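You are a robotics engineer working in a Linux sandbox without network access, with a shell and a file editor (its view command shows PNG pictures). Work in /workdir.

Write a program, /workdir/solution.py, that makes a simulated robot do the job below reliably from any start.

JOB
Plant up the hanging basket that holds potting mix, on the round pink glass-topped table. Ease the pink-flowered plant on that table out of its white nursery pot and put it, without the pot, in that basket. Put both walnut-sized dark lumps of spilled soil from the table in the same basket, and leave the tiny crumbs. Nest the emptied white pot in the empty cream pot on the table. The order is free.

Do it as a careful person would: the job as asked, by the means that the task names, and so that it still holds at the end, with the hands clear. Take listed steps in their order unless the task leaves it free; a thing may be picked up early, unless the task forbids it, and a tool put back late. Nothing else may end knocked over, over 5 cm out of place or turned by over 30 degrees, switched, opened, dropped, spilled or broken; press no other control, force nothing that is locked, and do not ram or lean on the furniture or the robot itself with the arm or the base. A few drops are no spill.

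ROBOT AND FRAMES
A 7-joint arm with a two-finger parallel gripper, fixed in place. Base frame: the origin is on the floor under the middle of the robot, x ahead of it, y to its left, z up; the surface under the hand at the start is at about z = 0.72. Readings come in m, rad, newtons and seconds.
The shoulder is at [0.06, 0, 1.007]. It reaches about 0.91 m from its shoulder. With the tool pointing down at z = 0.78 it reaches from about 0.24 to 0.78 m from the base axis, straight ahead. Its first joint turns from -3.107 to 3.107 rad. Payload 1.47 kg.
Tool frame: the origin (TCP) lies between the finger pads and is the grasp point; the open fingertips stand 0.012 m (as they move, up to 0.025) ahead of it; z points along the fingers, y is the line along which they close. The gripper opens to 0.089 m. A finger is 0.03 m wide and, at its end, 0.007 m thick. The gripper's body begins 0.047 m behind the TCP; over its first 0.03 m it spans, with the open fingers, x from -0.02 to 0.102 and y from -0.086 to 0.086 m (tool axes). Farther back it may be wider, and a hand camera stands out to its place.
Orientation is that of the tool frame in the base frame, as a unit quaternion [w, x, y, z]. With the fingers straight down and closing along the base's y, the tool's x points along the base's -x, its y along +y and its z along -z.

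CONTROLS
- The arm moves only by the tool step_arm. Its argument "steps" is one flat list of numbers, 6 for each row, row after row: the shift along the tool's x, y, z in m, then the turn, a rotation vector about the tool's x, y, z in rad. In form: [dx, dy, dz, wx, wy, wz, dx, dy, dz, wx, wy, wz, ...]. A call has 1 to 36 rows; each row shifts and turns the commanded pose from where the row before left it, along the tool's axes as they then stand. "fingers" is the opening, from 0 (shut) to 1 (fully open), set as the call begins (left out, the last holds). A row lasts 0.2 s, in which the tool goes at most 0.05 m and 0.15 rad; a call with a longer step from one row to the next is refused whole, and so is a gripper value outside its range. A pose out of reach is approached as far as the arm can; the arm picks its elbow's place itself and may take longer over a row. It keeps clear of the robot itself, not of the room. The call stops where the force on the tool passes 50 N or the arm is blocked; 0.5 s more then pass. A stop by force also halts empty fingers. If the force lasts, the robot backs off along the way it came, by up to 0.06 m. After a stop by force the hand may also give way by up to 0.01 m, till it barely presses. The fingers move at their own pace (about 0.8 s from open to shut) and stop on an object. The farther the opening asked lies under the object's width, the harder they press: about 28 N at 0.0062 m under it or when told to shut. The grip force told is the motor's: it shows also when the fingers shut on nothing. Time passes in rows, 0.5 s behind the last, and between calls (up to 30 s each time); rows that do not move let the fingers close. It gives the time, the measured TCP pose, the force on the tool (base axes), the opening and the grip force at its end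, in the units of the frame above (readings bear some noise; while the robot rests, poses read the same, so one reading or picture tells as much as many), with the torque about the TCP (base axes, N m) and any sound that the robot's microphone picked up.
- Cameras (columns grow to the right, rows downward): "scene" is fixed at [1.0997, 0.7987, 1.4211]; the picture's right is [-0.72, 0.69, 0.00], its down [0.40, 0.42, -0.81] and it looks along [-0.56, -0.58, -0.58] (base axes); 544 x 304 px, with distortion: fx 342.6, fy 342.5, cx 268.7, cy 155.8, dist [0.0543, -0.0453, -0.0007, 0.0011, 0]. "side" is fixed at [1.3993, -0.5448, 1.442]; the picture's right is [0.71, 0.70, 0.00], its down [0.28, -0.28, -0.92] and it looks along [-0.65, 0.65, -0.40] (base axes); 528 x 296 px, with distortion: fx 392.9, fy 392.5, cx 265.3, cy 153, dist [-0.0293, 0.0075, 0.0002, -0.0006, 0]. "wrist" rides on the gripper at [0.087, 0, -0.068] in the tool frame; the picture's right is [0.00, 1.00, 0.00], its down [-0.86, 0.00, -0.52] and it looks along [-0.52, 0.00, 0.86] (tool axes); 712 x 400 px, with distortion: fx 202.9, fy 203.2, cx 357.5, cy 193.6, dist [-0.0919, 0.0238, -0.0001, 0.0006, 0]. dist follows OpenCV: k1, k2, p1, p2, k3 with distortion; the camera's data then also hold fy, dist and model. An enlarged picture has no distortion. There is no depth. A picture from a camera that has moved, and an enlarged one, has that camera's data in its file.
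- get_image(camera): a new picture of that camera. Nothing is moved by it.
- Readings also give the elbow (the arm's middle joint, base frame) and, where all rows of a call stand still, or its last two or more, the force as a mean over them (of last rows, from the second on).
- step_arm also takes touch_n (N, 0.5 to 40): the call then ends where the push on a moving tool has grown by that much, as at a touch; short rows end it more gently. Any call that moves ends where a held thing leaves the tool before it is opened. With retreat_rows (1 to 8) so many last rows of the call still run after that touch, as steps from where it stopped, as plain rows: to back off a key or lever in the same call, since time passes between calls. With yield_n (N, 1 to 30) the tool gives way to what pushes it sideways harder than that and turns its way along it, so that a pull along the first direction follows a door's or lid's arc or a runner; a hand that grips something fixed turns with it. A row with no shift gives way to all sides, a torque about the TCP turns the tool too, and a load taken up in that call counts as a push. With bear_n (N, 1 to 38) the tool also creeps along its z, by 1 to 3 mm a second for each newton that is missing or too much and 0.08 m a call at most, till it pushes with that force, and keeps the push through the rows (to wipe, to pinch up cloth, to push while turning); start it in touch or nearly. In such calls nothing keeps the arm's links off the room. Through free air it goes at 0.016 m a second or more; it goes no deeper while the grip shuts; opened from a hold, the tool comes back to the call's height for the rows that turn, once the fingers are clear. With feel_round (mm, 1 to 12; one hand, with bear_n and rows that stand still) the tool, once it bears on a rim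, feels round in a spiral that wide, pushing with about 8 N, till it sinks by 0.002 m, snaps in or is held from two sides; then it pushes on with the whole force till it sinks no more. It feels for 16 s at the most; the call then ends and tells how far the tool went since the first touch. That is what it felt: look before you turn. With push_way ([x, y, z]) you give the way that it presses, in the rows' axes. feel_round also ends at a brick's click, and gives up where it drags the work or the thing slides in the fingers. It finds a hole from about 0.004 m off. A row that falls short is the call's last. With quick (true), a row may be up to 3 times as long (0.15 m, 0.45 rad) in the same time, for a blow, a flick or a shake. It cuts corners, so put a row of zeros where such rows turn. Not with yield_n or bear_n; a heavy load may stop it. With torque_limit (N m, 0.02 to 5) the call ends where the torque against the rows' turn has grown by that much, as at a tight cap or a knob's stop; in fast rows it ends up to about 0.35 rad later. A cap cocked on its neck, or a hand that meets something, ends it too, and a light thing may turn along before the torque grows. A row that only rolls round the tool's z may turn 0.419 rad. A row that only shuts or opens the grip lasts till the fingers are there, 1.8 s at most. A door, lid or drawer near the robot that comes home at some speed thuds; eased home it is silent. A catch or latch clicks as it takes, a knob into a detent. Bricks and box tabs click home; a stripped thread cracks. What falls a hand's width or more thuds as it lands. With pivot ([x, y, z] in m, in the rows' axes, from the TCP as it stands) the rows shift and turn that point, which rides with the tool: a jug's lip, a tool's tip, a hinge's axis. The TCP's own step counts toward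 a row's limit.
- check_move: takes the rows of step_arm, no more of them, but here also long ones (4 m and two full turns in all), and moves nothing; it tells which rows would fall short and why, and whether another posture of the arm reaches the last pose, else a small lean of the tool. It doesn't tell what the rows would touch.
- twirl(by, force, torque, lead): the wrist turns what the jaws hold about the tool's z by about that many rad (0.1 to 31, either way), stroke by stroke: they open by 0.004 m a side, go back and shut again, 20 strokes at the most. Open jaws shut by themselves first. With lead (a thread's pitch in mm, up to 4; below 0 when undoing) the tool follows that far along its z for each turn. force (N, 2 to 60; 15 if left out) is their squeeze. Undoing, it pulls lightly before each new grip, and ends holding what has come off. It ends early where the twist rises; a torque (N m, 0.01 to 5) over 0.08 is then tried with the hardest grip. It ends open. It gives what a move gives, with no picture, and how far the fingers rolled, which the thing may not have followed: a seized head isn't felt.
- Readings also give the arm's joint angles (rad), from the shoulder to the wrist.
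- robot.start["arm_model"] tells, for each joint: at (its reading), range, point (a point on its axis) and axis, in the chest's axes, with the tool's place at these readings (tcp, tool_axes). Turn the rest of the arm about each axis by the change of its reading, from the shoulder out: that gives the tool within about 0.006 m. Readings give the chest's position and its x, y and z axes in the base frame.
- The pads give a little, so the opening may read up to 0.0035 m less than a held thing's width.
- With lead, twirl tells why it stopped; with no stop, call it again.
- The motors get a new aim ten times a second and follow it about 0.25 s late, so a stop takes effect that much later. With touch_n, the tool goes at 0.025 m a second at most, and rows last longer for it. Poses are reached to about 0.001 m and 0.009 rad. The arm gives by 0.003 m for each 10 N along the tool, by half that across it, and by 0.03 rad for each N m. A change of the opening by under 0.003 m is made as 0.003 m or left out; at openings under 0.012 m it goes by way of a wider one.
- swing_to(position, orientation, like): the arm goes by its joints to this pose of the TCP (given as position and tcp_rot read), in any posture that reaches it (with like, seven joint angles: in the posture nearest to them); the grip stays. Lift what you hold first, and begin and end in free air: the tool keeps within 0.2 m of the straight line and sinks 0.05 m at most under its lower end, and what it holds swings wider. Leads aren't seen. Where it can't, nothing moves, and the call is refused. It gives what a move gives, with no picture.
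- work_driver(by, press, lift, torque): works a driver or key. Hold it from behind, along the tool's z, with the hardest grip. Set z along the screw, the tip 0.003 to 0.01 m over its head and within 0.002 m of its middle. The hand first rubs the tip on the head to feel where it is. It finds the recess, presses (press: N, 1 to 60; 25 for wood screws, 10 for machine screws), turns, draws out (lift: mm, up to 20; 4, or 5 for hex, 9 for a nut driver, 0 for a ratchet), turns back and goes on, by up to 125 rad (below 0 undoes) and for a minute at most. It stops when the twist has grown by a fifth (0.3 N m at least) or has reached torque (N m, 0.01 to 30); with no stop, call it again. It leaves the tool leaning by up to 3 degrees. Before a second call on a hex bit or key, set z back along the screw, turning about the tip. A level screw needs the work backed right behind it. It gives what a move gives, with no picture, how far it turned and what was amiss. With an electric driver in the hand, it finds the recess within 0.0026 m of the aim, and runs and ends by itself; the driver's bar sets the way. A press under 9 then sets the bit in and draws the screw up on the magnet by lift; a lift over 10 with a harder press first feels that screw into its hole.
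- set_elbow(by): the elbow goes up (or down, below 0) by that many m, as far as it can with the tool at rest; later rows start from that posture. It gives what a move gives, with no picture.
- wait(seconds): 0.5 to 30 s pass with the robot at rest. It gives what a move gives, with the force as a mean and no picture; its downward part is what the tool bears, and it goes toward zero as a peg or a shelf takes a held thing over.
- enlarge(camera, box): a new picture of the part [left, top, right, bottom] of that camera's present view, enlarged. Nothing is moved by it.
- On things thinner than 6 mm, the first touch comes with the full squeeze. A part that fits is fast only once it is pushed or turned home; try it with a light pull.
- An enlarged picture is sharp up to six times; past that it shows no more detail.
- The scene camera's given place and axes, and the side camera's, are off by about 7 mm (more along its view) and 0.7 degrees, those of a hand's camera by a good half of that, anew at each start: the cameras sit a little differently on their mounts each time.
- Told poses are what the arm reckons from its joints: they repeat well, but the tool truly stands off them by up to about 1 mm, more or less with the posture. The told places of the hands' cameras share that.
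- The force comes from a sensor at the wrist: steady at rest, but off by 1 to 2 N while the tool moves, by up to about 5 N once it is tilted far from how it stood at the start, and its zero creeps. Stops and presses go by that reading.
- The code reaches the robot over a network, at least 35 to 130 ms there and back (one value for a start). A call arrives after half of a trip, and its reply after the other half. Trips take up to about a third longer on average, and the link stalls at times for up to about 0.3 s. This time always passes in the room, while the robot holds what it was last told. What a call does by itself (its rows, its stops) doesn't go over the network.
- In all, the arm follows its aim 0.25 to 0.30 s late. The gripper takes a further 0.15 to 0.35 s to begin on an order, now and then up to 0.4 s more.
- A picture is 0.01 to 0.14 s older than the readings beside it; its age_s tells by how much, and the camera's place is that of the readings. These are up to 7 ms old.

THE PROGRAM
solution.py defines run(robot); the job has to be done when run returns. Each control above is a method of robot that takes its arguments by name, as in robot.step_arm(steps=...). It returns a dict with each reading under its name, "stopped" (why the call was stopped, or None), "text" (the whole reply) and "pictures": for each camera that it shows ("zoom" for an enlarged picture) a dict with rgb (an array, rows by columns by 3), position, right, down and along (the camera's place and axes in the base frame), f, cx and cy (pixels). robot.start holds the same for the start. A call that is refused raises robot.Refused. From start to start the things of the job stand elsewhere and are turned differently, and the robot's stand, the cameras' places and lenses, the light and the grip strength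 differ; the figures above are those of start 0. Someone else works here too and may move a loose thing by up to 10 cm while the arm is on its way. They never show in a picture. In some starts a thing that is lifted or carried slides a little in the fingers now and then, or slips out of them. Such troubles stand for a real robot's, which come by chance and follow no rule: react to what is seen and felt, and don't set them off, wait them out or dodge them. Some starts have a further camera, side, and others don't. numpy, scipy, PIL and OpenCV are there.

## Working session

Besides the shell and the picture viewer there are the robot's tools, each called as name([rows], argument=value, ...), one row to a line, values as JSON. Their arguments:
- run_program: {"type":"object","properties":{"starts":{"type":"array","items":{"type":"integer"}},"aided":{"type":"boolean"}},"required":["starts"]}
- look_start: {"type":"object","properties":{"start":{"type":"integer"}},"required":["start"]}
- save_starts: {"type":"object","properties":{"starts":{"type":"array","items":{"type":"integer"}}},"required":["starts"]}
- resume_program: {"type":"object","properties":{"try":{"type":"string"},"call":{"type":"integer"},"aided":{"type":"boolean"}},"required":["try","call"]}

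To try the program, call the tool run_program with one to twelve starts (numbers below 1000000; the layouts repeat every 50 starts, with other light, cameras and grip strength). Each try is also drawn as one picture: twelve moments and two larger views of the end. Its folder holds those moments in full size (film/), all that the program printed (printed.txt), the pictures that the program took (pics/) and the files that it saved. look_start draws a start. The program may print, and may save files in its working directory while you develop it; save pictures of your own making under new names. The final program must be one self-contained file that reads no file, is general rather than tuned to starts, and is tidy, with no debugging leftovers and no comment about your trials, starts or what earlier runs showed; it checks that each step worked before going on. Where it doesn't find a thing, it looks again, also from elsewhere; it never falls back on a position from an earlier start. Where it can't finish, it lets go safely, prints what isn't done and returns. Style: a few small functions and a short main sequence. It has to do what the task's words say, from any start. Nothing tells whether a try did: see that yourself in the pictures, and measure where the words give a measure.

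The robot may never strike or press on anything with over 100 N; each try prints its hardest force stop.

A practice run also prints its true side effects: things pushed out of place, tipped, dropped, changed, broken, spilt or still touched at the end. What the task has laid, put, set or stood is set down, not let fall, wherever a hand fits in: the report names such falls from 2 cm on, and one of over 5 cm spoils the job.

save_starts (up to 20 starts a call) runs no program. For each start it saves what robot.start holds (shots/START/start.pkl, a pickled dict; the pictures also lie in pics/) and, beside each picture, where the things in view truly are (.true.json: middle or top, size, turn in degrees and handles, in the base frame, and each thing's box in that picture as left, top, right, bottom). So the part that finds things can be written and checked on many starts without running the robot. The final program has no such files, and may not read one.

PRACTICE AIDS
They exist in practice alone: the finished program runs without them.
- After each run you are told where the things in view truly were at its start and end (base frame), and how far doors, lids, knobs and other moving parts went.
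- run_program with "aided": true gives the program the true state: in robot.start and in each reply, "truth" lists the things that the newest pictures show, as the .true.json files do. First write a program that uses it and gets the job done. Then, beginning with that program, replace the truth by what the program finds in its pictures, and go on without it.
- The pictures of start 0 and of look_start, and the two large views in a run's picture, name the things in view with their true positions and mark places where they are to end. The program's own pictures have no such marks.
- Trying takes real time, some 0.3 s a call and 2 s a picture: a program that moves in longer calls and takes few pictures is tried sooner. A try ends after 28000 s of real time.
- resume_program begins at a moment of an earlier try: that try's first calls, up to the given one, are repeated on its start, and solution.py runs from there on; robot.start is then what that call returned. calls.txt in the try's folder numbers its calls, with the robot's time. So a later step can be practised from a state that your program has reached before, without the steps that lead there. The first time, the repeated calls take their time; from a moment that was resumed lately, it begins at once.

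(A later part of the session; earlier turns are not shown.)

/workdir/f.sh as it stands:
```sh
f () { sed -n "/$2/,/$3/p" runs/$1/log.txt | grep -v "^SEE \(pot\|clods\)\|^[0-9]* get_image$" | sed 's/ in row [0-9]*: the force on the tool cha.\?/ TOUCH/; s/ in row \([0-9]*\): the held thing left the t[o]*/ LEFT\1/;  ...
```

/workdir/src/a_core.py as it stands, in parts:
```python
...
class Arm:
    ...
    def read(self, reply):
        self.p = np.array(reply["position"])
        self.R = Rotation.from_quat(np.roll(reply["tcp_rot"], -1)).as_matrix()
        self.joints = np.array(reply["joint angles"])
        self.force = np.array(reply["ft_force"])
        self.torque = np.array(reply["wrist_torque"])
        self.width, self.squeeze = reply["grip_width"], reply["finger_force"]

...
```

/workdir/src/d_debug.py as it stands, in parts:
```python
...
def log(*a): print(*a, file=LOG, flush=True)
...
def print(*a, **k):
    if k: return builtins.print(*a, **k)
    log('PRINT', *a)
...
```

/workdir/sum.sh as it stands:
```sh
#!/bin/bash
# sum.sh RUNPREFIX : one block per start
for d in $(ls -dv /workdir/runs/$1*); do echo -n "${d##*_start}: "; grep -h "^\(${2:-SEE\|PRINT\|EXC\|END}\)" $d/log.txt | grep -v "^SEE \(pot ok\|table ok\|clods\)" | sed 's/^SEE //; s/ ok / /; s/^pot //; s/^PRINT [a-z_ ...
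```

run_program(starts=[51,53,57,58,59,60], aided=true)

```text
start 51: the program ran to its end; ended at 436 s after 245 calls; force stops 0; side effects: none; picture: runs/114_start51/film.png
truly, at the start (base frame, m): planted hanging basket middle [0.643, 0.485, 0.798], turned -35.0 degrees; soil clod middle [0.48, 0.066, 0.736], turned -14.0 degrees; soil clod middle [0.504, 0.161, 0.732], turned -119.0 degrees; pink calibrachoa nursery pot middle [0.378, 0.264, 0.781], turned -165.0 degrees; spare nursery pot middle [0.672, 0.163, 0.781], turned -45.0 degrees; pink calibrachoa shoots middle [0.383, 0.202, 0.896], turned to 0.1 degrees (shut 0.0, open -50.0); pink calibrachoa shoots middle [0.438, 0.26, 0.904], turned to 0.1 degrees (shut 0.0, open -50.0); pink calibrachoa shoots middle [0.307, 0.273, 0.874], turned to 0.2 degrees (shut 0.0, open -50.0); pink calibrachoa shoots middle [0.376, 0.327, 0.901], turned to 0.2 degrees (shut 0.0, open -50.0)
truly, at the end (base frame, m): pink calibrachoa plant middle [0.695, 0.584, 0.847], turned -60.0 degrees; planted hanging basket middle [0.643, 0.485, 0.798], turned -35.0 degrees; soil clod middle [0.561, 0.511, 0.801], turned -13.0 degrees; soil clod middle [0.579, 0.461, 0.812], turned 1.0 degrees; pink calibrachoa nursery pot middle [0.669, 0.16, 0.819], turned 176.0 degrees; spare nursery pot middle [0.669, 0.16, 0.781], turned -44.0 degrees; plant label middle [0.382, 0.48, 0.89], turned 51.0 degrees; plant food jar lid middle [0.36, 0.499, 0.88], turned -39.0 degrees; pink calibrachoa shoots middle [0.721, 0.564, 0.978], turned to -0.3 degrees (shut 0.0, open -50.0); pink calibrachoa shoots middle [0.665, 0.645, 0.949], turned to -4.1 degrees (shut 0.0, open -50.0); plant food jar middle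 [0.36, 0.499, 0.803], turned -39.0 degrees; basket hanger cord middle [0.462, 0.498, 0.723]; pink calibrachoa shoots middle [0.788, 0.6, 0.952], turned to 0.5 degrees (shut 0.0, open -50.0); basket hanger hook middle [0.445, 0.58, 0.723], turned 15.0 degrees; pink calibrachoa shoots middle [0.745, 0.68, 0.936], turned to 1.0 degrees (shut 0.0, open -50.0); soil crumb middle [0.304, 0.411, 0.724], turned -45.0 degrees
truly, parts that move: pink calibrachoa shoots turns from 0 (shut) to -50 (open) degrees: 0.1 at the start, 0.1 to 0.1 on the way, 0.1 at the end; pink calibrachoa shoots turns from 0 (shut) to -50 (open) degrees: 0.1 at the start, 0.1 to 0.1 on the way, 0.1 at the end; pink calibrachoa shoots turns from 0 (shut) to -50 (open) degrees: 0.2 at the start, 0.2 to 0.2 on the way, 0.2 at the end; pink calibrachoa shoots turns from 0 (shut) to -50 (open) degrees: 0.2 at the start, 0.2 to 0.2 on the way, 0.2 at the end; pink calibrachoa shoots turns from 0 (shut) to -50 (open) degrees: -9.4 at the start, -9.4 to -9.4 on the way, -9.4 at the end; pink calibrachoa shoots turns from 0 (shut) to -50 (open) degrees: 0.2 at the start, 0.2 to 0.2 on the way, 0.2 at the end; pink calibrachoa shoots turns from 0 (shut) to -50 (open) degrees: 0.1 at the start, 0.1 to 0.1 on the way, 0.1 at the end; pink calibrachoa shoots turns from 0 (shut) to -50 (open) degrees: 0.2 at the start, 0.2 to 0.2 on the way, 0.2 at the end

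start 53: the program ran to its end; ended at 357 s after 210 calls; force stops 0; side effects: none; picture: runs/114_start53/film.png
truly, at the start (base frame, m): pink calibrachoa plant middle [0.342, 0.228, 0.776], turned -45.0 degrees; planted hanging basket middle [0.608, 0.45, 0.798], turned -35.0 degrees; soil clod middle [0.515, 0.15, 0.736], turned 126.0 degrees; soil clod middle [0.469, 0.071, 0.732], turned 162.0 degrees; pink calibrachoa nursery pot middle [0.342, 0.229, 0.781], turned -165.0 degrees; spare nursery pot middle [0.636, 0.128, 0.781], turned -45.0 degrees; plant label middle [0.346, 0.444, 0.89], turned 51.0 degrees; plant food jar lid middle [0.324, 0.464, 0.88], turned -39.0 degrees; pink calibrachoa shoots middle [0.341, 0.292, 0.901], turned to 0.2 degrees (shut 0.0, open -50.0); pink calibrachoa shoots middle [0.272, 0.237, 0.874], turned to 0.2 degrees (shut 0.0, open -50.0); pink calibrachoa shoots middle [0.403, 0.225, 0.904], turned to 0.1 degrees (shut 0.0, open -50.0); pink calibrachoa shoots middle [0.348, 0.167, 0.896], turned to 0.1 degrees (shut 0.0, open -50.0); plant food jar middle [0.324, 0.464, 0.803], turned -39.0 degrees
truly, at the end (base frame, m): pink calibrachoa plant middle [0.659, 0.535, 0.839], turned -45.0 degrees; planted hanging basket middle [0.608, 0.45, 0.798], turned -35.0 degrees; soil clod middle [0.526, 0.426, 0.822], turned -163.0 degrees; soil clod middle [0.524, 0.477, 0.797], turned 155.0 degrees; pink calibrachoa nursery pot middle [0.635, 0.126, 0.818], turned 168.0 degrees; spare nursery pot middle [0.635, 0.127, 0.781], turned -45.0 degrees; plant label middle [0.346, 0.444, 0.89], turned 51.0 degrees; plant food jar lid middle [0.324, 0.464, 0.88], turned -39.0 degrees; pink calibrachoa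 shoots middle [0.631, 0.601, 0.939], turned to -4.6 degrees (shut 0.0, open -50.0); pink calibrachoa shoots middle [0.708, 0.54, 0.964], turned to -0.3 degrees (shut 0.0, open -50.0); plant food jar middle [0.324, 0.464, 0.803], turned -39.0 degrees; pink calibrachoa shoots middle [0.698, 0.65, 0.911], turned to -1.6 degrees (shut 0.0, open -50.0); pink calibrachoa shoots middle [0.759, 0.586, 0.925], turned to -0.5 degrees (shut 0.0, open -50.0); basket hanger cord middle [0.427, 0.462, 0.723]; basket hanger hook middle [0.41, 0.545, 0.723], turned 15.0 degrees; soil crumb middle [0.309, 0.288, 0.725], turned -46.0 degrees
truly, parts that move: pink calibrachoa shoots turns from 0 (shut) to -50 (open) degrees: 0.2 at the start, 0.2 to 0.2 on the way, 0.2 at the end; pink calibrachoa shoots turns from 0 (shut) to -50 (open) degrees: 0.2 at the start, 0.2 to 0.2 on the way, 0.2 at the end; pink calibrachoa shoots turns from 0 (shut) to -50 (open) degrees: 0.1 at the start, 0.1 to 0.1 on the way, 0.1 at the end; pink calibrachoa shoots turns from 0 (shut) to -50 (open) degrees: 0.1 at the start, 0.1 to 0.1 on the way, 0.1 at the end; pink calibrachoa shoots turns from 0 (shut) to -50 (open) degrees: -9 at the start, -9 to -9 on the way, -9 at the end; pink calibrachoa shoots turns from 0 (shut) to -50 (open) degrees: 0.2 at the start, 0.2 to 0.2 on the way, 0.2 at the end; pink calibrachoa shoots turns from 0 (shut) to -50 (open) degrees: 0.1 at the start, 0.1 to 0.1 on the way, 0.1 at the end; pink calibrachoa shoots turns from 0 (shut) to -50 (open) degrees: 0.2 at the start, 0.2 to 0.2 on the way, 0.2 at the end

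start 57: the program ran to its end; ended at 370 s after 210 calls; force stops 0; side effects: none; picture: runs/114_start57/film.png
truly, at the start (base frame, m): pink calibrachoa plant middle [0.342, 0.228, 0.776], turned -45.0 degrees; planted hanging basket middle [0.608, 0.45, 0.798], turned -35.0 degrees; soil clod middle [0.506, 0.179, 0.736], turned 127.0 degrees; soil clod middle [0.451, 0.091, 0.732], turned -70.0 degrees; pink calibrachoa nursery pot middle [0.342, 0.229, 0.781], turned -165.0 degrees; spare nursery pot middle [0.636, 0.128, 0.781], turned -45.0 degrees; pink calibrachoa shoots middle [0.341, 0.292, 0.901], turned to 0.2 degrees (shut 0.0, open -50.0); plant label middle [0.346, 0.444, 0.89], turned 51.0 degrees; pink calibrachoa shoots middle [0.403, 0.225, 0.904], turned to 0.1 degrees (shut 0.0, open -50.0); plant food jar lid middle [0.324, 0.464, 0.88], turned -39.0 degrees; pink calibrachoa shoots middle [0.272, 0.237, 0.874], turned to 0.2 degrees (shut 0.0, open -50.0); pink calibrachoa shoots middle [0.348, 0.167, 0.896], turned to 0.1 degrees (shut 0.0, open -50.0); plant food jar middle [0.324, 0.464, 0.803], turned -39.0 degrees
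truly, at the end (base frame, m): pink calibrachoa plant middle [0.655, 0.542, 0.852], turned -62.0 degrees; planted hanging basket middle [0.608, 0.45, 0.798], turned -35.0 degrees; soil clod middle [0.541, 0.433, 0.816], turned -88.0 degrees; soil clod middle [0.533, 0.464, 0.792], turned -37.0 degrees; pink calibrachoa nursery pot middle [0.634, 0.125, 0.818], turned 173.0 degrees; spare nursery pot middle [0.634, 0.125, 0.781], turned -45.0 degrees; pink calibrachoa shoots middle [0.647, 0.491, 0.976], turned to -0.3 degrees (shut 0.0, open -50.0); pink calibrachoa shoots middle [0.595, 0.579, 0.95], turned to -0.1 degrees (shut 0.0, open -50.0); plant label middle [0.346, 0.444, 0.89], turned 51.0 degrees; plant food jar lid middle [0.324, 0.464, 0.88], turned -39.0 degrees; pink calibrachoa shoots middle [0.717, 0.53, 0.978], turned to 0.5 degrees (shut 0.0, open -50.0); pink calibrachoa shoots middle [0.678, 0.613, 0.971], turned to 0.9 degrees (shut 0.0, open -50.0); plant food jar middle [0.324, 0.464, 0.803], turned -39.0 degrees; basket hanger cord middle [0.427, 0.462, 0.723]; basket hanger hook middle [0.41, 0.545, 0.723], turned 15.0 degrees; soil crumb middle [0.311, 0.29, 0.725], turned -45.0 degrees
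truly, parts that move: pink calibrachoa shoots turns from 0 (shut) to -50 (open) degrees: 0.2 at the start, 0.2 to 0.2 on the way, 0.2 at the end; pink calibrachoa shoots turns from 0 (shut) to -50 (open) degrees: 0.1 at the start, 0.1 to 0.1 on the way, 0.1 at the end; pink calibrachoa shoots turns from 0 (shut) to -50 (open) degrees: 0.2 at the start, 0.2 to 0.2 on the way, 0.2 at the end; pink calibrachoa shoots turns from 0 (shut) to -50 (open) degrees: 0.1 at the start, 0.1 to 0.1 on the way, 0.1 at the end; pink calibrachoa shoots turns from 0 (shut) to -50 (open) degrees: -8 at the start, -8 to -8 on the way, -8 at the end; pink calibrachoa shoots turns from 0 (shut) to -50 (open) degrees: 0.2 at the start, 0.2 to 0.2 on the way, 0.2 at the end; pink calibrachoa shoots turns from 0 (shut) to -50 (open) degrees: 0.1 at the start, 0.1 to 0.1 on the way, 0.1 at the end; pink calibrachoa shoots turns from 0 (shut) to -50 (open) degrees: 0.2 at the start, 0.2 to 0.2 on the way, 0.2 at the end

start 58: the program ran to its end; ended at 428 s after 259 calls; force stops 0; side effects: soil crumb tipped; label on jar on the floor; label on jar was pushed out of place; picture: runs/114_start58/film.png
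truly, at the start (base frame, m): pink calibrachoa plant middle [0.378, 0.193, 0.776], turned -45.0 degrees; planted hanging basket middle [0.643, 0.415, 0.798], turned -35.0 degrees; soil clod middle [0.54, 0.146, 0.736], turned 83.0 degrees; soil clod middle [0.536, 0.014, 0.732], turned 144.0 degrees; pink calibrachoa nursery pot middle [0.378, 0.193, 0.781], turned -165.0 degrees; spare nursery pot middle [0.672, 0.092, 0.781], turned -45.0 degrees; pink calibrachoa shoots middle [0.383, 0.132, 0.896], turned to 0.1 degrees (shut 0.0, open -50.0); pink calibrachoa shoots middle [0.438, 0.189, 0.904], turned to 0.1 degrees (shut 0.0, open -50.0); pink calibrachoa shoots middle [0.307, 0.202, 0.874], turned to 0.2 degrees (shut 0.0, open -50.0); pink calibrachoa shoots middle [0.376, 0.256, 0.901], turned to 0.2 degrees (shut 0.0, open -50.0)
truly, at the end (base frame, m): pink calibrachoa plant middle [0.422, 0.266, 0.77], turned 79.0 degrees; planted hanging basket middle [0.633, 0.421, 0.798], turned -27.0 degrees; soil clod middle [0.562, 0.393, 0.817], turned 161.0 degrees; soil clod middle [0.549, 0.442, 0.795], turned -29.0 degrees; pink calibrachoa nursery pot middle [0.669, 0.085, 0.815], turned 170.0 degrees; spare nursery pot middle [0.669, 0.085, 0.781], turned -46.0 degrees; plant food jar lid middle [0.354, 0.442, 0.88], turned -38.0 degrees; pink calibrachoa shoots middle [0.332, 0.315, 0.858], turned to -1.9 degrees (shut 0.0, open -50.0); basket hanger cord middle [0.462, 0.427, 0.723]; plant food jar middle [0.354, 0.442, 0.803], turned -38.0 degrees; pink calibrachoa shoots middle [0.336, 0.213, 0.836], turned to -0.8 degrees (shut 0.0, open -50.0); pink calibrachoa shoots middle [0.297, 0.329, 0.793], turned to -3.8 degrees (shut 0.0, open -50.0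); basket hanger hook middle [0.445, 0.509, 0.723], turned 15.0 degrees; pink calibrachoa shoots middle [0.281, 0.254, 0.783], turned to -10.8 degrees (shut 0.0, open -50.0)
truly, parts that move: pink calibrachoa shoots turns from 0 (shut) to -50 (open) degrees: 0.1 at the start, -0.2 to 0.1 on the way, -0.2 at the end; pink calibrachoa shoots turns from 0 (shut) to -50 (open) degrees: 0.1 at the start, 0.1 to 0.1 on the way, 0.1 at the end; pink calibrachoa shoots turns from 0 (shut) to -50 (open) degrees: 0.2 at the start, 0.2 to 0.2 on the way, 0.2 at the end; pink calibrachoa shoots turns from 0 (shut) to -50 (open) degrees: 0.2 at the start, 0.2 to 0.2 on the way, 0.2 at the end; pink calibrachoa shoots turns from 0 (shut) to -50 (open) degrees: 0.2 at the start, 0.2 to 0.2 on the way, 0.2 at the end; pink calibrachoa shoots turns from 0 (shut) to -50 (open) degrees: -9.8 at the start, -9.8 to -9.8 on the way, -9.8 at the end; pink calibrachoa shoots turns from 0 (shut) to -50 (open) degrees: 0.1 at the start, 0.1 to 0.1 on the way, 0.1 at the end; pink calibrachoa shoots turns from 0 (shut) to -50 (open) degrees: 0.2 at the start, 0.2 to 0.2 on the way, 0.2 at the end

start 59: the program ran to its end; ended at 442 s after 245 calls; force stops 0; side effects: none; picture: runs/114_start59/film.png
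truly, at the start (base frame, m): pink calibrachoa plant middle [0.378, 0.264, 0.776], turned -45.0 degrees; planted hanging basket middle [0.643, 0.485, 0.798], turned -35.0 degrees; soil clod middle [0.493, 0.079, 0.736], turned -112.0 degrees; soil clod middle [0.539, 0.178, 0.732], turned 146.0 degrees; pink calibrachoa nursery pot middle [0.378, 0.264, 0.781], turned -165.0 degrees; spare nursery pot middle [0.672, 0.163, 0.781], turned -45.0 degrees; pink calibrachoa shoots middle [0.383, 0.202, 0.896], turned to 0.1 degrees (shut 0.0, open -50.0); pink calibrachoa shoots middle [0.438, 0.26, 0.904], turned to 0.1 degrees (shut 0.0, open -50.0)
truly, at the end (base frame, m): pink calibrachoa plant middle [0.695, 0.597, 0.852], turned -54.0 degrees; planted hanging basket middle [0.67, 0.509, 0.798], turned -32.0 degrees; soil clod middle [0.593, 0.535, 0.802], turned -178.0 degrees; soil clod middle [0.595, 0.474, 0.819], turned -118.0 degrees; pink calibrachoa nursery pot middle [0.699, 0.133, 0.817], turned 171.0 degrees; spare nursery pot middle [0.699, 0.134, 0.781], turned -43.0 degrees; plant label middle [0.382, 0.48, 0.89], turned 51.0 degrees; plant food jar lid middle [0.36, 0.499, 0.88], turned -39.0 degrees; pink calibrachoa shoots middle [0.643, 0.614, 0.959], turned to -0.1 degrees (shut 0.0, open -50.0); pink calibrachoa shoots middle [0.709, 0.532, 0.969], turned to -0.3 degrees (shut 0.0, open -50.0); plant food jar middle [0.36, 0.499, 0.803], turned -39.0 degrees; pink calibrachoa shoots middle [0.722, 0.656, 0.976], turned to 0.5 degrees (shut 0.0, open -50.0); pink calibrachoa shoots middle [0.773, 0.58, 0.968], turned to 0.9 degrees (shut 0.0, open -50.0); basket hanger cord middle [0.462, 0.498, 0.723]; basket hanger hook middle [0.445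, 0.58, 0.723], turned 15.0 degrees; soil crumb middle [0.304, 0.411, 0.724], turned -45.0 degrees
truly, parts that move: pink calibrachoa shoots turns from 0 (shut) to -50 (open) degrees: 0.1 at the start, -7.5 to 0.1 on the way, -7.5 at the end; pink calibrachoa shoots turns from 0 (shut) to -50 (open) degrees: 0.1 at the start, 0.1 to 0.1 on the way, 0.1 at the end; pink calibrachoa shoots turns from 0 (shut) to -50 (open) degrees: 0.2 at the start, 0.2 to 0.2 on the way, 0.2 at the end; pink calibrachoa shoots turns from 0 (shut) to -50 (open) degrees: 0.2 at the start, 0.2 to 0.2 on the way, 0.2 at the end; pink calibrachoa shoots turns from 0 (shut) to -50 (open) degrees: 0.3 at the start, 0.3 to 0.3 on the way, 0.3 at the end; pink calibrachoa shoots turns from 0 (shut) to -50 (open) degrees: -9.3 at the start, -9.3 to -9.3 on the way, -9.3 at the end; pink calibrachoa shoots turns from 0 (shut) to -50 (open) degrees: 0.1 at the start, 0.1 to 0.1 on the way, 0.1 at the end; pink calibrachoa shoots turns from 0 (shut) to -50 (open) degrees: 0.2 at the start, 0.2 to 0.2 on the way, 0.2 at the end

start 60: the program ran to its end; ended at 391 s after 218 calls; force stops 0; side effects: none; picture: runs/114_start60/film.png
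truly, at the start (base frame, m): pink calibrachoa plant middle [0.378, 0.193, 0.776], turned -45.0 degrees; planted hanging basket middle [0.643, 0.415, 0.798], turned -35.0 degrees; soil clod middle [0.421, 0.067, 0.736], turned -130.0 degrees; soil clod middle [0.527, 0.166, 0.732], turned -76.0 degrees; pink calibrachoa nursery pot middle [0.378, 0.193, 0.781], turned -165.0 degrees; spare nursery pot middle [0.672, 0.092, 0.781], turned -45.0 degrees; pink calibrachoa shoots middle [0.383, 0.132, 0.896], turned to 0.1 degrees (shut 0.0, open -50.0); pink calibrachoa shoots middle [0.438, 0.189, 0.904], turned to 0.1 degrees (shut 0.0, open -50.0); pink calibrachoa shoots middle [0.307, 0.202, 0.874], turned to 0.2 degrees (shut 0.0, open -50.0); pink calibrachoa shoots middle [0.376, 0.256, 0.901], turned to 0.2 degrees (shut 0.0, open -50.0)
truly, at the end (base frame, m): pink calibrachoa plant middle [0.694, 0.503, 0.846], turned -64.0 degrees; planted hanging basket middle [0.644, 0.415, 0.798], turned -35.0 degrees; soil clod middle [0.567, 0.409, 0.812], turned 22.0 degrees; soil clod middle [0.569, 0.433, 0.787], turned -63.0 degrees; pink calibrachoa nursery pot middle [0.672, 0.09, 0.818], turned 171.0 degrees; spare nursery pot middle [0.672, 0.09, 0.781], turned -44.0 degrees; pink calibrachoa shoots middle [0.691, 0.471, 0.977], turned to -0.6 degrees (shut 0.0, open -50.0); plant label middle [0.382, 0.409, 0.89], turned 51.0 degrees; pink calibrachoa shoots middle [0.643, 0.555, 0.944], turned to -3.4 degrees (shut 0.0, open -50.0); plant food jar lid middle [0.36, 0.428, 0.88], turned -39.0 degrees; pink calibrachoa shoots middle [0.762, 0.506, 0.97], turned to 0.6 degrees (shut 0.0, open -50.0); pink calibrachoa shoots middle [0.725, 0.588, 0.953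], turned to 0.7 degrees (shut 0.0, open -50.0); plant food jar middle [0.36, 0.428, 0.803], turned -39.0 degrees; basket hanger cord middle [0.462, 0.427, 0.723]; basket hanger hook middle [0.445, 0.509, 0.723], turned 15.0 degrees; soil crumb middle [0.345, 0.253, 0.725], turned -47.0 degrees
truly, parts that move: pink calibrachoa shoots turns from 0 (shut) to -50 (open) degrees: 0.1 at the start, 0.1 to 0.1 on the way, 0.1 at the end; pink calibrachoa shoots turns from 0 (shut) to -50 (open) degrees: 0.1 at the start, 0.1 to 0.1 on the way, 0.1 at the end; pink calibrachoa shoots turns from 0 (shut) to -50 (open) degrees: 0.2 at the start, 0.2 to 0.2 on the way, 0.2 at the end; pink calibrachoa shoots turns from 0 (shut) to -50 (open) degrees: 0.2 at the start, 0.2 to 0.2 on the way, 0.2 at the end; pink calibrachoa shoots turns from 0 (shut) to -50 (open) degrees: -6.7 at the start, -6.7 to -6.7 on the way, -6.7 at the end; pink calibrachoa shoots turns from 0 (shut) to -50 (open) degrees: 0.1 at the start, 0.1 to 0.1 on the way, 0.1 at the end; pink calibrachoa shoots turns from 0 (shut) to -50 (open) degrees: 0.2 at the start, 0.2 to 0.2 on the way, 0.2 at the end; pink calibrachoa shoots turns from 0 (shut) to -50 (open) degrees: 0.2 at the start, 0.2 to 0.2 on the way, 0.2 at the end
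```

```bash
cd /workdir; ./sum.sh 114 'PRINT\|EXC\|END\|SEE planted\|SEE ball'; . ./f.sh; f 114_start58 "PHASE grasp_potted" "END" 110 170
```

```text
51: ball (1 -0 0) daz 1 tilt 68 branch 35/28 0.81|ball (0 -0 0) daz -0 tilt 68 branch 40/28 0.72|!it slipped out of the fingers|ball (1 -1 1) daz 0 tilt 68 branch 45/38 0.85 0.71|ball (0 -1 1) daz -0 tilt 68 branch 45/38 0.81|planted  0.93 0.35|END tilt 25 [0.29 0.31 0.91]
53: ball (1 -2 0) daz 0 tilt 68 branch 35/31 0.81|planted  0.90 0.24|END tilt 36 [0.34 0.49 0.8 ]
57: ball (1 -1 1) daz 1 tilt 69 branch 40/27 0.73|planted  0.92 0.41|END tilt 5 [0.04 0.07 1.  ]
58: ball NO  0.75|ball (1 -4 1) daz -1 tilt 68 branch 50/36 0.44|ball (3 0 1) daz -1 tilt 68 branch 45/36 0.63|!the arm fell short|ball (4 -0 1) daz -1 tilt 68 branch 45/36 0.61|!the arm fell short|ball (3 1 1) daz -2 tilt 68 branch 45/36 0.61|!the arm fell short|ball (3 -0 1) daz 0 tilt 68 branch 45/36 0.62|!the arm fell short|ball (4 0 1) daz -1 tilt 68 branch 45/36 0.63|!the arm fell short|PRINT not done: the plant in the basket|END tilt 68 [-0.92  0.11  0.37]
59: ball (1 -2 1) daz 1 tilt 69 branch 110/24 0.79|!missed the root ball|ball (-0 -3 1) daz -1 tilt 68 branch 20/7 0.89 0.70|ball (-2 -3 1) daz 0 tilt 68 branch 20/7 0.47|planted  0.88 0.51|END tilt 9 [ 0.15 -0.03  0.99]
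60: ball (0 -1 1) daz 1 tilt 69 branch 35/24 0.81|ball (2 -3 1) daz 4 tilt 69 branch 40/24 0.66|planted  0.87 0.39|END tilt 13 [0.1  0.21 0.97]
PHASE grasp_potted
113 (499 47 1069) F0,0,-0 w88.8/0 
114 (498 44 1049) F0,0,-0 w0.0/20 
115 (472 77 788) F-2,1,3 w0.0/20 
116 (472 77 788) F-2,0,2 w0.0/20 
118 (423 137 758) F-3,0,2 w0.0/21 
119 (423 137 758) F-2,0,2 w0.0/20 
121 (423 137 758) F-3,0,2 w88.8/0 
122 (396 174 758) F-2,0,2 w88.8/0  cl41(562 449 796 t29 y-34)
123 (371 205 760) F-2,0,2 w88.8/0  pl(365 214 780 t6 y-42) pot(365 212 784 t5 y-164)
124 (370 205 760) F-3,0,3 w86.0/28 
125 (370 205 780) F-3,0,-1 w86.0/27  pl(364 214 799 t6 y-42) pot(364 213 804 t5 y-164)
126 (371 205 780) F-3,0,-1 w86.0/27 
PHASE pour
127 (386 25 782) F-3,1,8 w88.4/27  pl(379 35 788 t28 y-37) pot(380 35 793 t27 y-158)
128 (387 71 793) F-1,0,-2 w90.0/28  pl(389 83 789 t77 y-23) pot(389 88 793 t77 y171) sh[-24]
129 (393 82 802) F-2,0,-1 w86.0/21  pl(392 96 794 t88 y-22) pot(393 98 794 t89 y160) sh[-34]
130 (397 90 836) F-1,0,-1 w85.2/27  pl(395 102 824 t102 y-15) pot(396 103 825 t103 y155) sh[-36]
131 (396 89 852) F-2,0,0 w85.6/27  pl(393 99 838 t110 y-13) pot(394 100 839 t111 y150) sh[-41]
132 (385 66 850) F-1,-0,0 w85.2/26  pl(383 78 836 t109 y-15) pot(383 78 836 t110 y149) sh[-41]
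133 (371 40 842) F-1,0,0 w85.2/26  pl(369 52 828 t106 y-18) pot(369 52 828 t107 y148) sh[-41, -13]
134 (365 27 821) F-2,-0,2 w84.8/25  pl(364 41 806 t97 y-28) pot(364 40 807 t99 y146) sh[-40, -25, -11]
135 (361 14 806) F-4,2,14 w84.8/25  pl(360 29 792 t91 y-32) pot(360 29 793 t92 y148) sh[-40, -28, -14]
136 (334 -29 796) F-2,-0,2 w82.4/14  pl(353 16 781 t85 y-40) pot(333 -14 782 t91 y143) sh[-38, -21, -14]
137 (330 -42 818) F-1,-0,-1 w82.4/14  pl(358 13 802 t85 y-40) pot(330 -26 805 t86 y146) sh[-21]
138 (461 -65 819) F-2,1,-3 w82.8/14  pl(461 9 811 t87 y0) pot(460 -46 816 t86 y178)
PHASE right_pot
139 (538 24 782) F-2,0,1 w83.2/16  pl(473 232 791 t74 y70) cl49(566 395 818 t20 y156) pot(536 39 795 t37 y176) lab(380 412 897 t94 y51) jar(357 434 806 t4 y-39) heard=thu
140 (538 24 781) F-2,0,1 w83.2/15  pl(422 266 770 t68 y79) heard=thud
PHASE stand_pot
141 (538 24 779) F-2,1,3 w83.2/15 TOUCH pot(535 39 792 t37 y176)
142 (538 24 779) F-2,0,1 w82.4/13 TOUCH
143 (538 24 780) F-2,1,1 w88.8/0  pot(537 37 792 t34 y176)
144 (539 16 772) F-2,1,1 w88.8/0  pot(539 22 790 t16 y176)
145 (551 -65 772) F-2,1,1 w88.8/0  pot(540 7 783 t2 y174)
146 (555 -96 980) F-1,1,-0 w88.8/0 
147 (555 -96 1070) F-1,0,-0 w88.8/0 
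148 (594 98 1070) F0,0,-0 w88.8/0 
149 (594 98 1070) F1,-0,-0 w88.8/0 
150 (594 98 1070) F1,-0,-0 w88.8/0 
152 (602 20 1070) F-0,0,-0 w88.8/0 
153 (603 20 1071) F0,0,-0 w88.8/0 
154 (602 20 1071) F0,0,-0 w88.8/0 
PHASE pinch_pot
way gap 37 pinch_pot
156 (493 -5 1070) F1,-0,-0 w88.8/0 
157 (493 -5 1000) F0,-0,0 w32.0/0 
158 (492 -5 865) F0,0,0 w32.0/0 
159 (492 -5 865) F0,0,0 w32.0/0 
161 (492 -5 840) F0,-0,0 w32.0/0 
162 (492 -5 840) F0,-0,0 w12.0/0 
163 (492 -5 839) F0,-0,0 w6.0/27 
164 (492 -5 981) F1,-0,-0 w6.0/27  pot(540 5 925 t2 y172)
165 (622 77 981) F1,0,-0 w6.0/27  pot(670 87 926 t2 y172)
166 (621 77 916) F0,0,-0 w6.0/27  pot(669 87 860 t2 y171)
167 (621 77 871) F0,-0,-0 w6.0/27 TOUCHpot(668 87 815 t2 y171) cr(669 86 782 t2 y-44)
168 (621 77 872) F1,0,-0 w20.0/0 
169 (609 73 971) F1,0,-0 w20.0/0 
170 (608 74 1069) F0,-0,-1 w20.0/0 
171 (413 15 1070) F1,-0,-0 w20.0/0 
172 (414 15 1070) F0,-0,-0 w88.8/0 
173 (414 15 1070) F0,0,-1 w88.8/0 
175 (328 91 1070) F0,0,-0 w88.8/0  jar(354 442 803 t0 y-38)
176 (328 91 1070) F0,-0,0 w88.8/0 
177 (328 91 1070) F0,0,0 w88.8/0 
SEE ball NO  0.75
179 (442 157 1070) F0,0,-0 w88.8/0 
180 (440 156 1070) F0,-0,-0 w88.8/0 
181 (440 156 1070) F0,0,-0 w88.8/0 
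SEE ball ok (1 -4 1) daz -1 tilt 68 branch 50/36 0.44
183 (530 309 1070) F0,0,-1 w88.8/0 
184 (530 311 1070) F1,0,-0 w88.8/0 
185 (530 311 1070) F1,0,-0 w88.8/0 
187 (514 188 1070) F0,-0,-0 w88.8/0 
188 (515 189 1069) F0,0,0 w88.8/0 
189 (515 189 1069) F0,0,-0 w88.8/0 
SEE ball ok (3 0 1) daz -1 tilt 68 branch 45/36 0.63
PHASE grasp_ball
191 (504 324 1070) F0,-0,0 w88.8/0 
192 (510 324 854) F5,-1,29 w90.4/4  bk(635 417 802 t3 y-30) cl49(559 390 818 t18 y159) cl41(552 444 797 t28 y-29)
PRINT plant_up: the arm fell short
PHASE stand_clear
193 (513 327 859) F6,5,11 w90.4/3 TOUCH bk(638 418 798 t0 y-31) cl49(563 393 818 t18 y158) cl41(556 446 795 t30 y-31)
194 (513 327 859) F6,5,11 w90.4/4 
195 (513 327 859) F6,5,11 w90.4/4 
196 (515 343 879) F1,-1,1 w88.8/0 LEFT3
197 (515 343 879) F1,-0,1 w88.8/0 
198 (515 343 1070) F0,-0,0 w88.8/0 
199 (533 314 1070) F0,-0,0 w88.8/0 
200 (533 314 1070) F0,-0,0 w88.8/0 
201 (533 314 1070) F0,0,0 w88.8/0 
203 (517 192 1070) F0,-0,-0 w88.8/0 
204 (516 192 1070) F0,0,-0 w88.8/0 
205 (516 192 1070) F0,0,-0 w88.8/0 
SEE ball ok (4 -0 1) daz -1 tilt 68 branch 45/36 0.61
PHASE grasp_ball
207 (505 324 1070) F0,-0,0 w88.8/0 
208 (508 324 855) F-1,-2,34 w90.4/4  bk(634 419 801 t2 y-28) cl49(559 390 818 t16 y159) cl41(550 442 797 t29 y-28)
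PRINT plant_up: the arm fell short
PHASE stand_clear
209 (510 327 859) F3,4,10 w90.4/4 TOUCH bk(635 420 798 t0 y-29) cl49(562 393 818 t17 y159)
210 (510 327 859) F3,4,11 w90.4/3 
211 (510 327 859) F3,3,11 w90.4/4 
212 (513 344 879) F1,-0,1 w88.8/0 LEFT3
213 (513 344 879) F1,-1,1 w88.8/0 
214 (513 344 1069) F1,-0,0 w88.8/0 
215 (533 313 1069) F0,-0,-0 w88.8/0 
216 (533 313 1071) F0,0,-0 w88.8/0 
217 (533 313 1071) F0,0,-0 w88.8/0 
219 (517 191 1070) F0,-0,0 w88.8/0 
```

View /workdir/runs/114_start58/film.png

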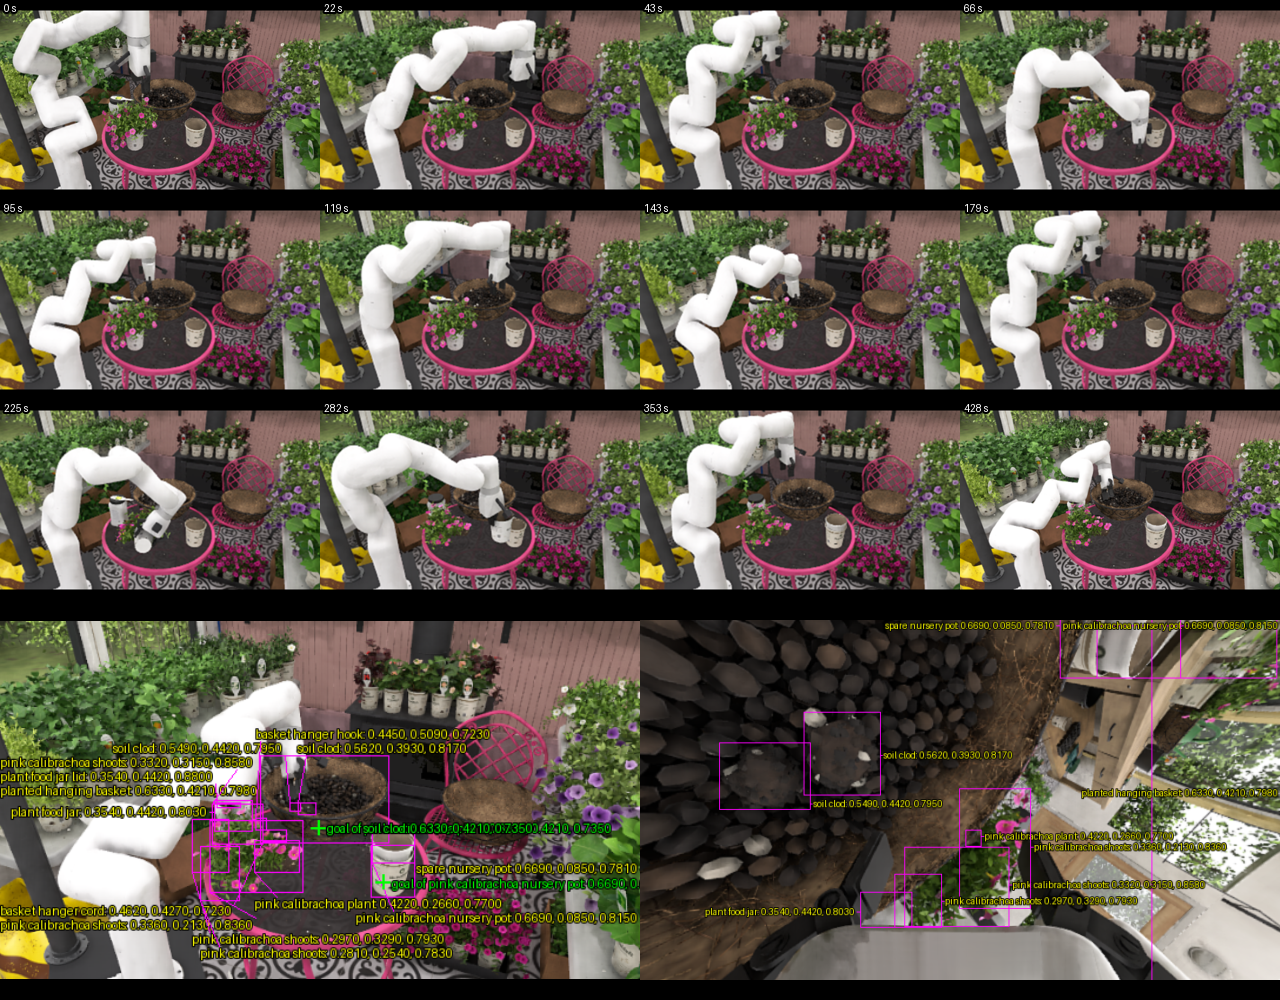

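```bash
cd /workdir
python3 - <<'E'
import glob,re
for d in sorted(glob.glob('runs/1[01]*')):
    try: L=open(d+'/log.txt').read().split('\n')
    except: continue
    for i,l in enumerate(L):
        if l=='PHASE pour':
            row=[]
            for m in L[i-1:i+16]:
                if m.startswith('PHASE stand'): break
                w=re.search(r'F(\S+) w([\d.]+)/(\d+)',m); t=re.search(r'pot\(\S+ \S+ \S+ t(\d+)',m)
                if w: row.append('%s:%s'%(w.group(2)[:4],t.group(1) if t else '-'))
            print(d[5:].replace('_start','/'),' '.join(row))
E
```

```text
102/23 86.0:- 86.0:5 88.3:59 87.6:79 83.6:92 83.6:98 83.6:98 83.6:100 83.2:113 83.2:100 83.2:96 83.2:93 83.2:51 83.2:0 83.2:-
102/25 86.0:- 85.6:4 88.4:58 88.8:79 88.8:95 83.2:105 83.2:106 83.2:111 83.2:117 83.2:111 82.8:105 82.8:102 82.8:62 82.8:11 82.8:-
102/26 86.8:- 86.8:4 88.7:58 88.7:80 88.7:95 84.1:105 84.4:105 84.4:109 84.1:119 84.1:112 84.1:102 84.1:100 84.1:58 84.1:8 84.1:-
102/27 85.1:- 85.7:5 88.8:63 88.5:84 84.0:98 83.7:107 83.7:108 83.7:108 83.7:105 83.7:103 83.7:104 83.7:102 83.7:61 83.7:12 83.7:-
102/28 85.0:- 85.4:5 87.7:62 87.7:83 82.3:96 82.3:106 82.3:106 82.3:107 82.3:114 82.3:110 81.9:104 81.9:102 81.9:61 80.3:11 80.3:-
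102/29 87.1:- 87.6:5 88.8:59 88.8:81 88.8:97 83.7:104 83.7:104 83.7:109 83.7:119 83.7:109 83.7:102 83.7:100 83.7:59 83.7:9 83.7:-
102/30 85.6:- 85.2:6 88.4:61 88.4:82 88.4:97 82.4:105 82.4:104 82.0:118 82.4:117 82.4:111 82.0:104 82.0:102 82.0:61 82.0:11 82.0:-
103/2 86.8:- 86.8:4 88.8:57 88.8:79 87.2:95 82.0:105 82.0:105 82.0:105 82.0:104 82.0:110 82.0:103 82.0:101 82.0:60 82.0:10 82.0:-
103/31 86.8:- 86.8:4 88.6:58 88.9:80 86.8:94 83.5:103 83.5:103 83.5:103 83.5:116 83.5:104 83.2:98 83.2:95 83.2:54 83.2:3 83.2:-
103/32 86.4:- 86.0:5 88.7:58 88.7:80 88.7:95 82.8:103 82.8:103 82.8:110 82.5:116 82.5:108 82.5:101 82.5:99 82.5:58 82.5:7 82.5:-
103/33 86.7:- 86.7:4 88.7:59 88.7:80 84.7:95 84.4:105 84.1:106 84.1:114 84.1:115 84.1:112 84.1:104 84.1:102 84.1:61 84.1:11 84.1:-
103/34 84.7:- 85.3:6 87.6:62 87.6:84 86.1:97 83.2:106 82.4:105 82.4:110 82.4:114 82.4:110 82.4:104 82.4:102 82.4:61 82.4:12 82.4:-
103/35 84.8:- 84.8:4 86.4:58 82.3:80 82.3:95 82.3:103 82.3:103 82.3:103 82.3:101 82.3:98 82.3:100 82.3:98 82.3:57 82.3:5 82.3:-
103/36 86.8:- 88.8:31 89.2:78 88.8:84 88.8:95 84.4:103 84.4:102 84.4:102 84.4:100 84.4:97 84.4:102 84.4:100 84.4:59 84.4:8 84.4:-
104/37 84.3:- 85.7:8 86.4:63 87.0:84 87.0:95 82.3:102 82.3:102 82.3:102 82.3:102 82.3:110 81.9:102 81.9:100 81.9:58 81.9:7 81.9:-
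104/38 86.4:- 86.4:4 87.7:59 88.8:80 87.2:94 83.2:103 83.2:102 82.9:107 82.9:117 82.9:103 82.9:98 82.9:96 82.9:54 82.9:4 82.9:-
104/39 87.0:- 87.0:6 88.9:61 88.5:83 85.4:96 85.0:106 82.3:107 82.3:121 82.3:118 81.9:107 81.9:102 81.9:100 81.9:59 81.9:8 81.9:-
104/40 85.7:- 85.9:7 84.7:63 83.5:77 82.8:90 82.3:98 82.3:98 79.7:122 78.5:- 78.5:- 78.5:112 77.5:92 78.0:89 78.0:87 77.3:45
104/41 87.1:- 87.1:6 88.9:63 88.9:84 88.6:99 83.5:105 83.5:105 83.2:122 83.2:120 83.2:111 83.2:105 83.2:103 83.2:62 83.2:12 83.2:-
104/42 85.6:- 86.0:5 88.8:58 88.8:80 88.4:95 83.2:103 83.2:102 83.2:103 83.2:101 83.2:110 83.2:103 83.2:101 83.2:59 83.2:9 83.2:-
104/43 86.5:- 86.8:5 88.3:59 88.3:82 88.0:96 82.5:102 82.8:101 82.5:109 82.2:119 82.2:112 82.2:104 82.2:102 82.2:61 82.2:10 82.2:-
104/44 86.8:- 86.8:4 88.3:58 88.8:80 88.8:96 84.0:105 84.0:107 84.0:120 84.0:117 84.0:112 84.0:104 84.0:101 84.0:60 84.0:10 84.0:-
112/34 86.1:- 85.6:5 88.4:59 88.4:81 88.4:96 82.9:104 82.9:104 82.9:108 82.9:116 82.9:111 82.9:105 82.9:103 82.9:62 82.9:12 82.9:-
112/38 86.7:- 86.7:4 88.3:57 88.3:80 88.3:94 83.2:102 83.2:101 82.9:117 82.9:117 82.9:102 82.9:98 82.9:96 82.9:54 82.9:3 82.9:-
112/41 86.0:- 85.7:5 88.9:59 88.9:81 88.9:95 83.5:104 83.5:104 83.5:104 83.2:103 83.2:112 83.2:104 83.2:102 83.2:61 83.2:11 83.2:-
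112/45 86.5:- 86.0:7 88.5:64 88.5:83 84.3:96 84.3:101 83.7:101 83.2:119 83.7:116 83.7:107 83.2:100 83.2:98 83.2:57 83.2:6 83.2:-
112/46 88.3:- 88.3:29 88.8:77 88.1:90 88.3:104 88.3:110 84.0:108 84.0:108 84.0:106 84.0:104 84.0:105 84.0:103 84.0:63 84.0:14 84.0:-
112/47 86.0:- 85.5:6 88.1:62 88.1:85 82.7:98 82.7:107 82.7:107 82.7:107 82.7:105 82.7:103 82.7:105 82.7:103 82.7:63 82.7:13 82.7:-
112/48 87.1:- 87.1:5 88.4:58 88.7:80 88.4:95 82.8:105 82.8:105 82.8:108 82.8:117 82.8:112 82.8:103 82.8:100 82.1:59 82.1:9 82.1:-
112/49 86.8:- 87.2:4 88.7:59 88.7:80 87.6:94 83.6:103 83.6:103 83.6:103 83.6:114 83.6:103 83.6:97 83.6:95 83.6:53 83.6:2 83.6:-
113/49 87.6:- 87.2:5 88.0:61 88.3:82 84.4:93 83.6:103 83.6:103 83.6:103 83.6:114 83.6:101 83.6:96 83.6:93 83.6:51 83.6:1 83.6:-
113/50 86.7:- 86.7:5 88.4:60 88.4:82 84.4:95 84.1:104 83.2:104 82.9:123 81.5:119 81.5:109 81.5:104 81.5:101 81.5:60 81.5:10 81.5:-
113/51 85.6:- 85.9:5 88.8:58 88.8:80 88.3:94 83.3:102 83.3:101 83.3:102 82.8:117 82.8:104 82.8:99 82.8:97 82.0:55 82.0:5 82.0:-
113/52 86.1:- 85.6:4 88.0:58 88.3:79 88.3:95 82.1:104 82.1:103 82.1:104 82.1:102 82.1:100 82.1:104 82.1:102 82.1:62 82.1:12 82.1:-
113/53 86.1:- 86.4:7 88.0:61 88.0:82 88.0:98 83.6:107 83.6:107 83.6:121 83.6:118 83.6:111 83.2:105 83.2:103 82.8:63 82.8:11 82.8:-
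113/54 85.5:- 86.1:5 87.4:59 87.4:81 87.1:96 82.8:103 82.8:102 82.8:103 82.8:107 82.8:110 82.8:104 82.8:102 82.8:62 82.8:12 82.8:-
113/55 85.7:- 86.4:4 88.3:58 88.7:80 88.7:95 83.2:103 83.2:102 83.2:103 83.2:106 83.2:111 83.2:104 83.2:102 83.2:62 83.2:11 83.2:-
113/56 86.1:- 86.1:3 88.0:58 88.0:80 88.0:96 82.4:105 82.4:107 82.4:106 82.4:116 82.4:110 82.4:105 82.4:103 82.4:63 82.4:13 82.4:-
114/51 85.6:- 85.9:5 88.8:58 88.8:80 88.8:95 83.3:100 83.3:101 83.3:102 82.8:116 82.8:107 82.8:102 82.8:100 82.8:59 82.8:9 82.8:-
114/53 86.1:- 86.1:5 88.8:58 88.8:80 88.8:95 84.0:103 84.0:103 84.0:104 83.6:115 83.6:105 83.6:100 83.2:98 83.2:56 83.2:6 83.2:-
114/57 86.0:- 85.6:5 88.8:59 88.8:80 88.8:96 83.5:103 83.5:102 83.5:102 83.5:102 83.5:109 83.5:104 83.5:102 83.5:61 83.5:11 83.5:-
114/58 86.0:- 88.4:27 90.0:77 86.0:89 85.2:103 85.6:111 85.2:110 85.2:107 84.8:99 84.8:92 82.4:91 82.4:86 82.8:86 83.2:37 83.2:-
114/59 86.1:- 86.1:4 88.4:58 88.4:80 88.4:96 83.2:104 83.2:104 83.2:105 83.2:115 83.2:111 83.2:104 83.2:102 83.2:61 83.2:11 83.2:-
114/60 86.8:- 86.8:3 87.8:58 88.6:80 87.5:94 83.6:102 83.6:101 83.3:119 83.6:116 83.3:106 83.3:100 83.3:98 83.3:56 83.3:5 83.3:-
```

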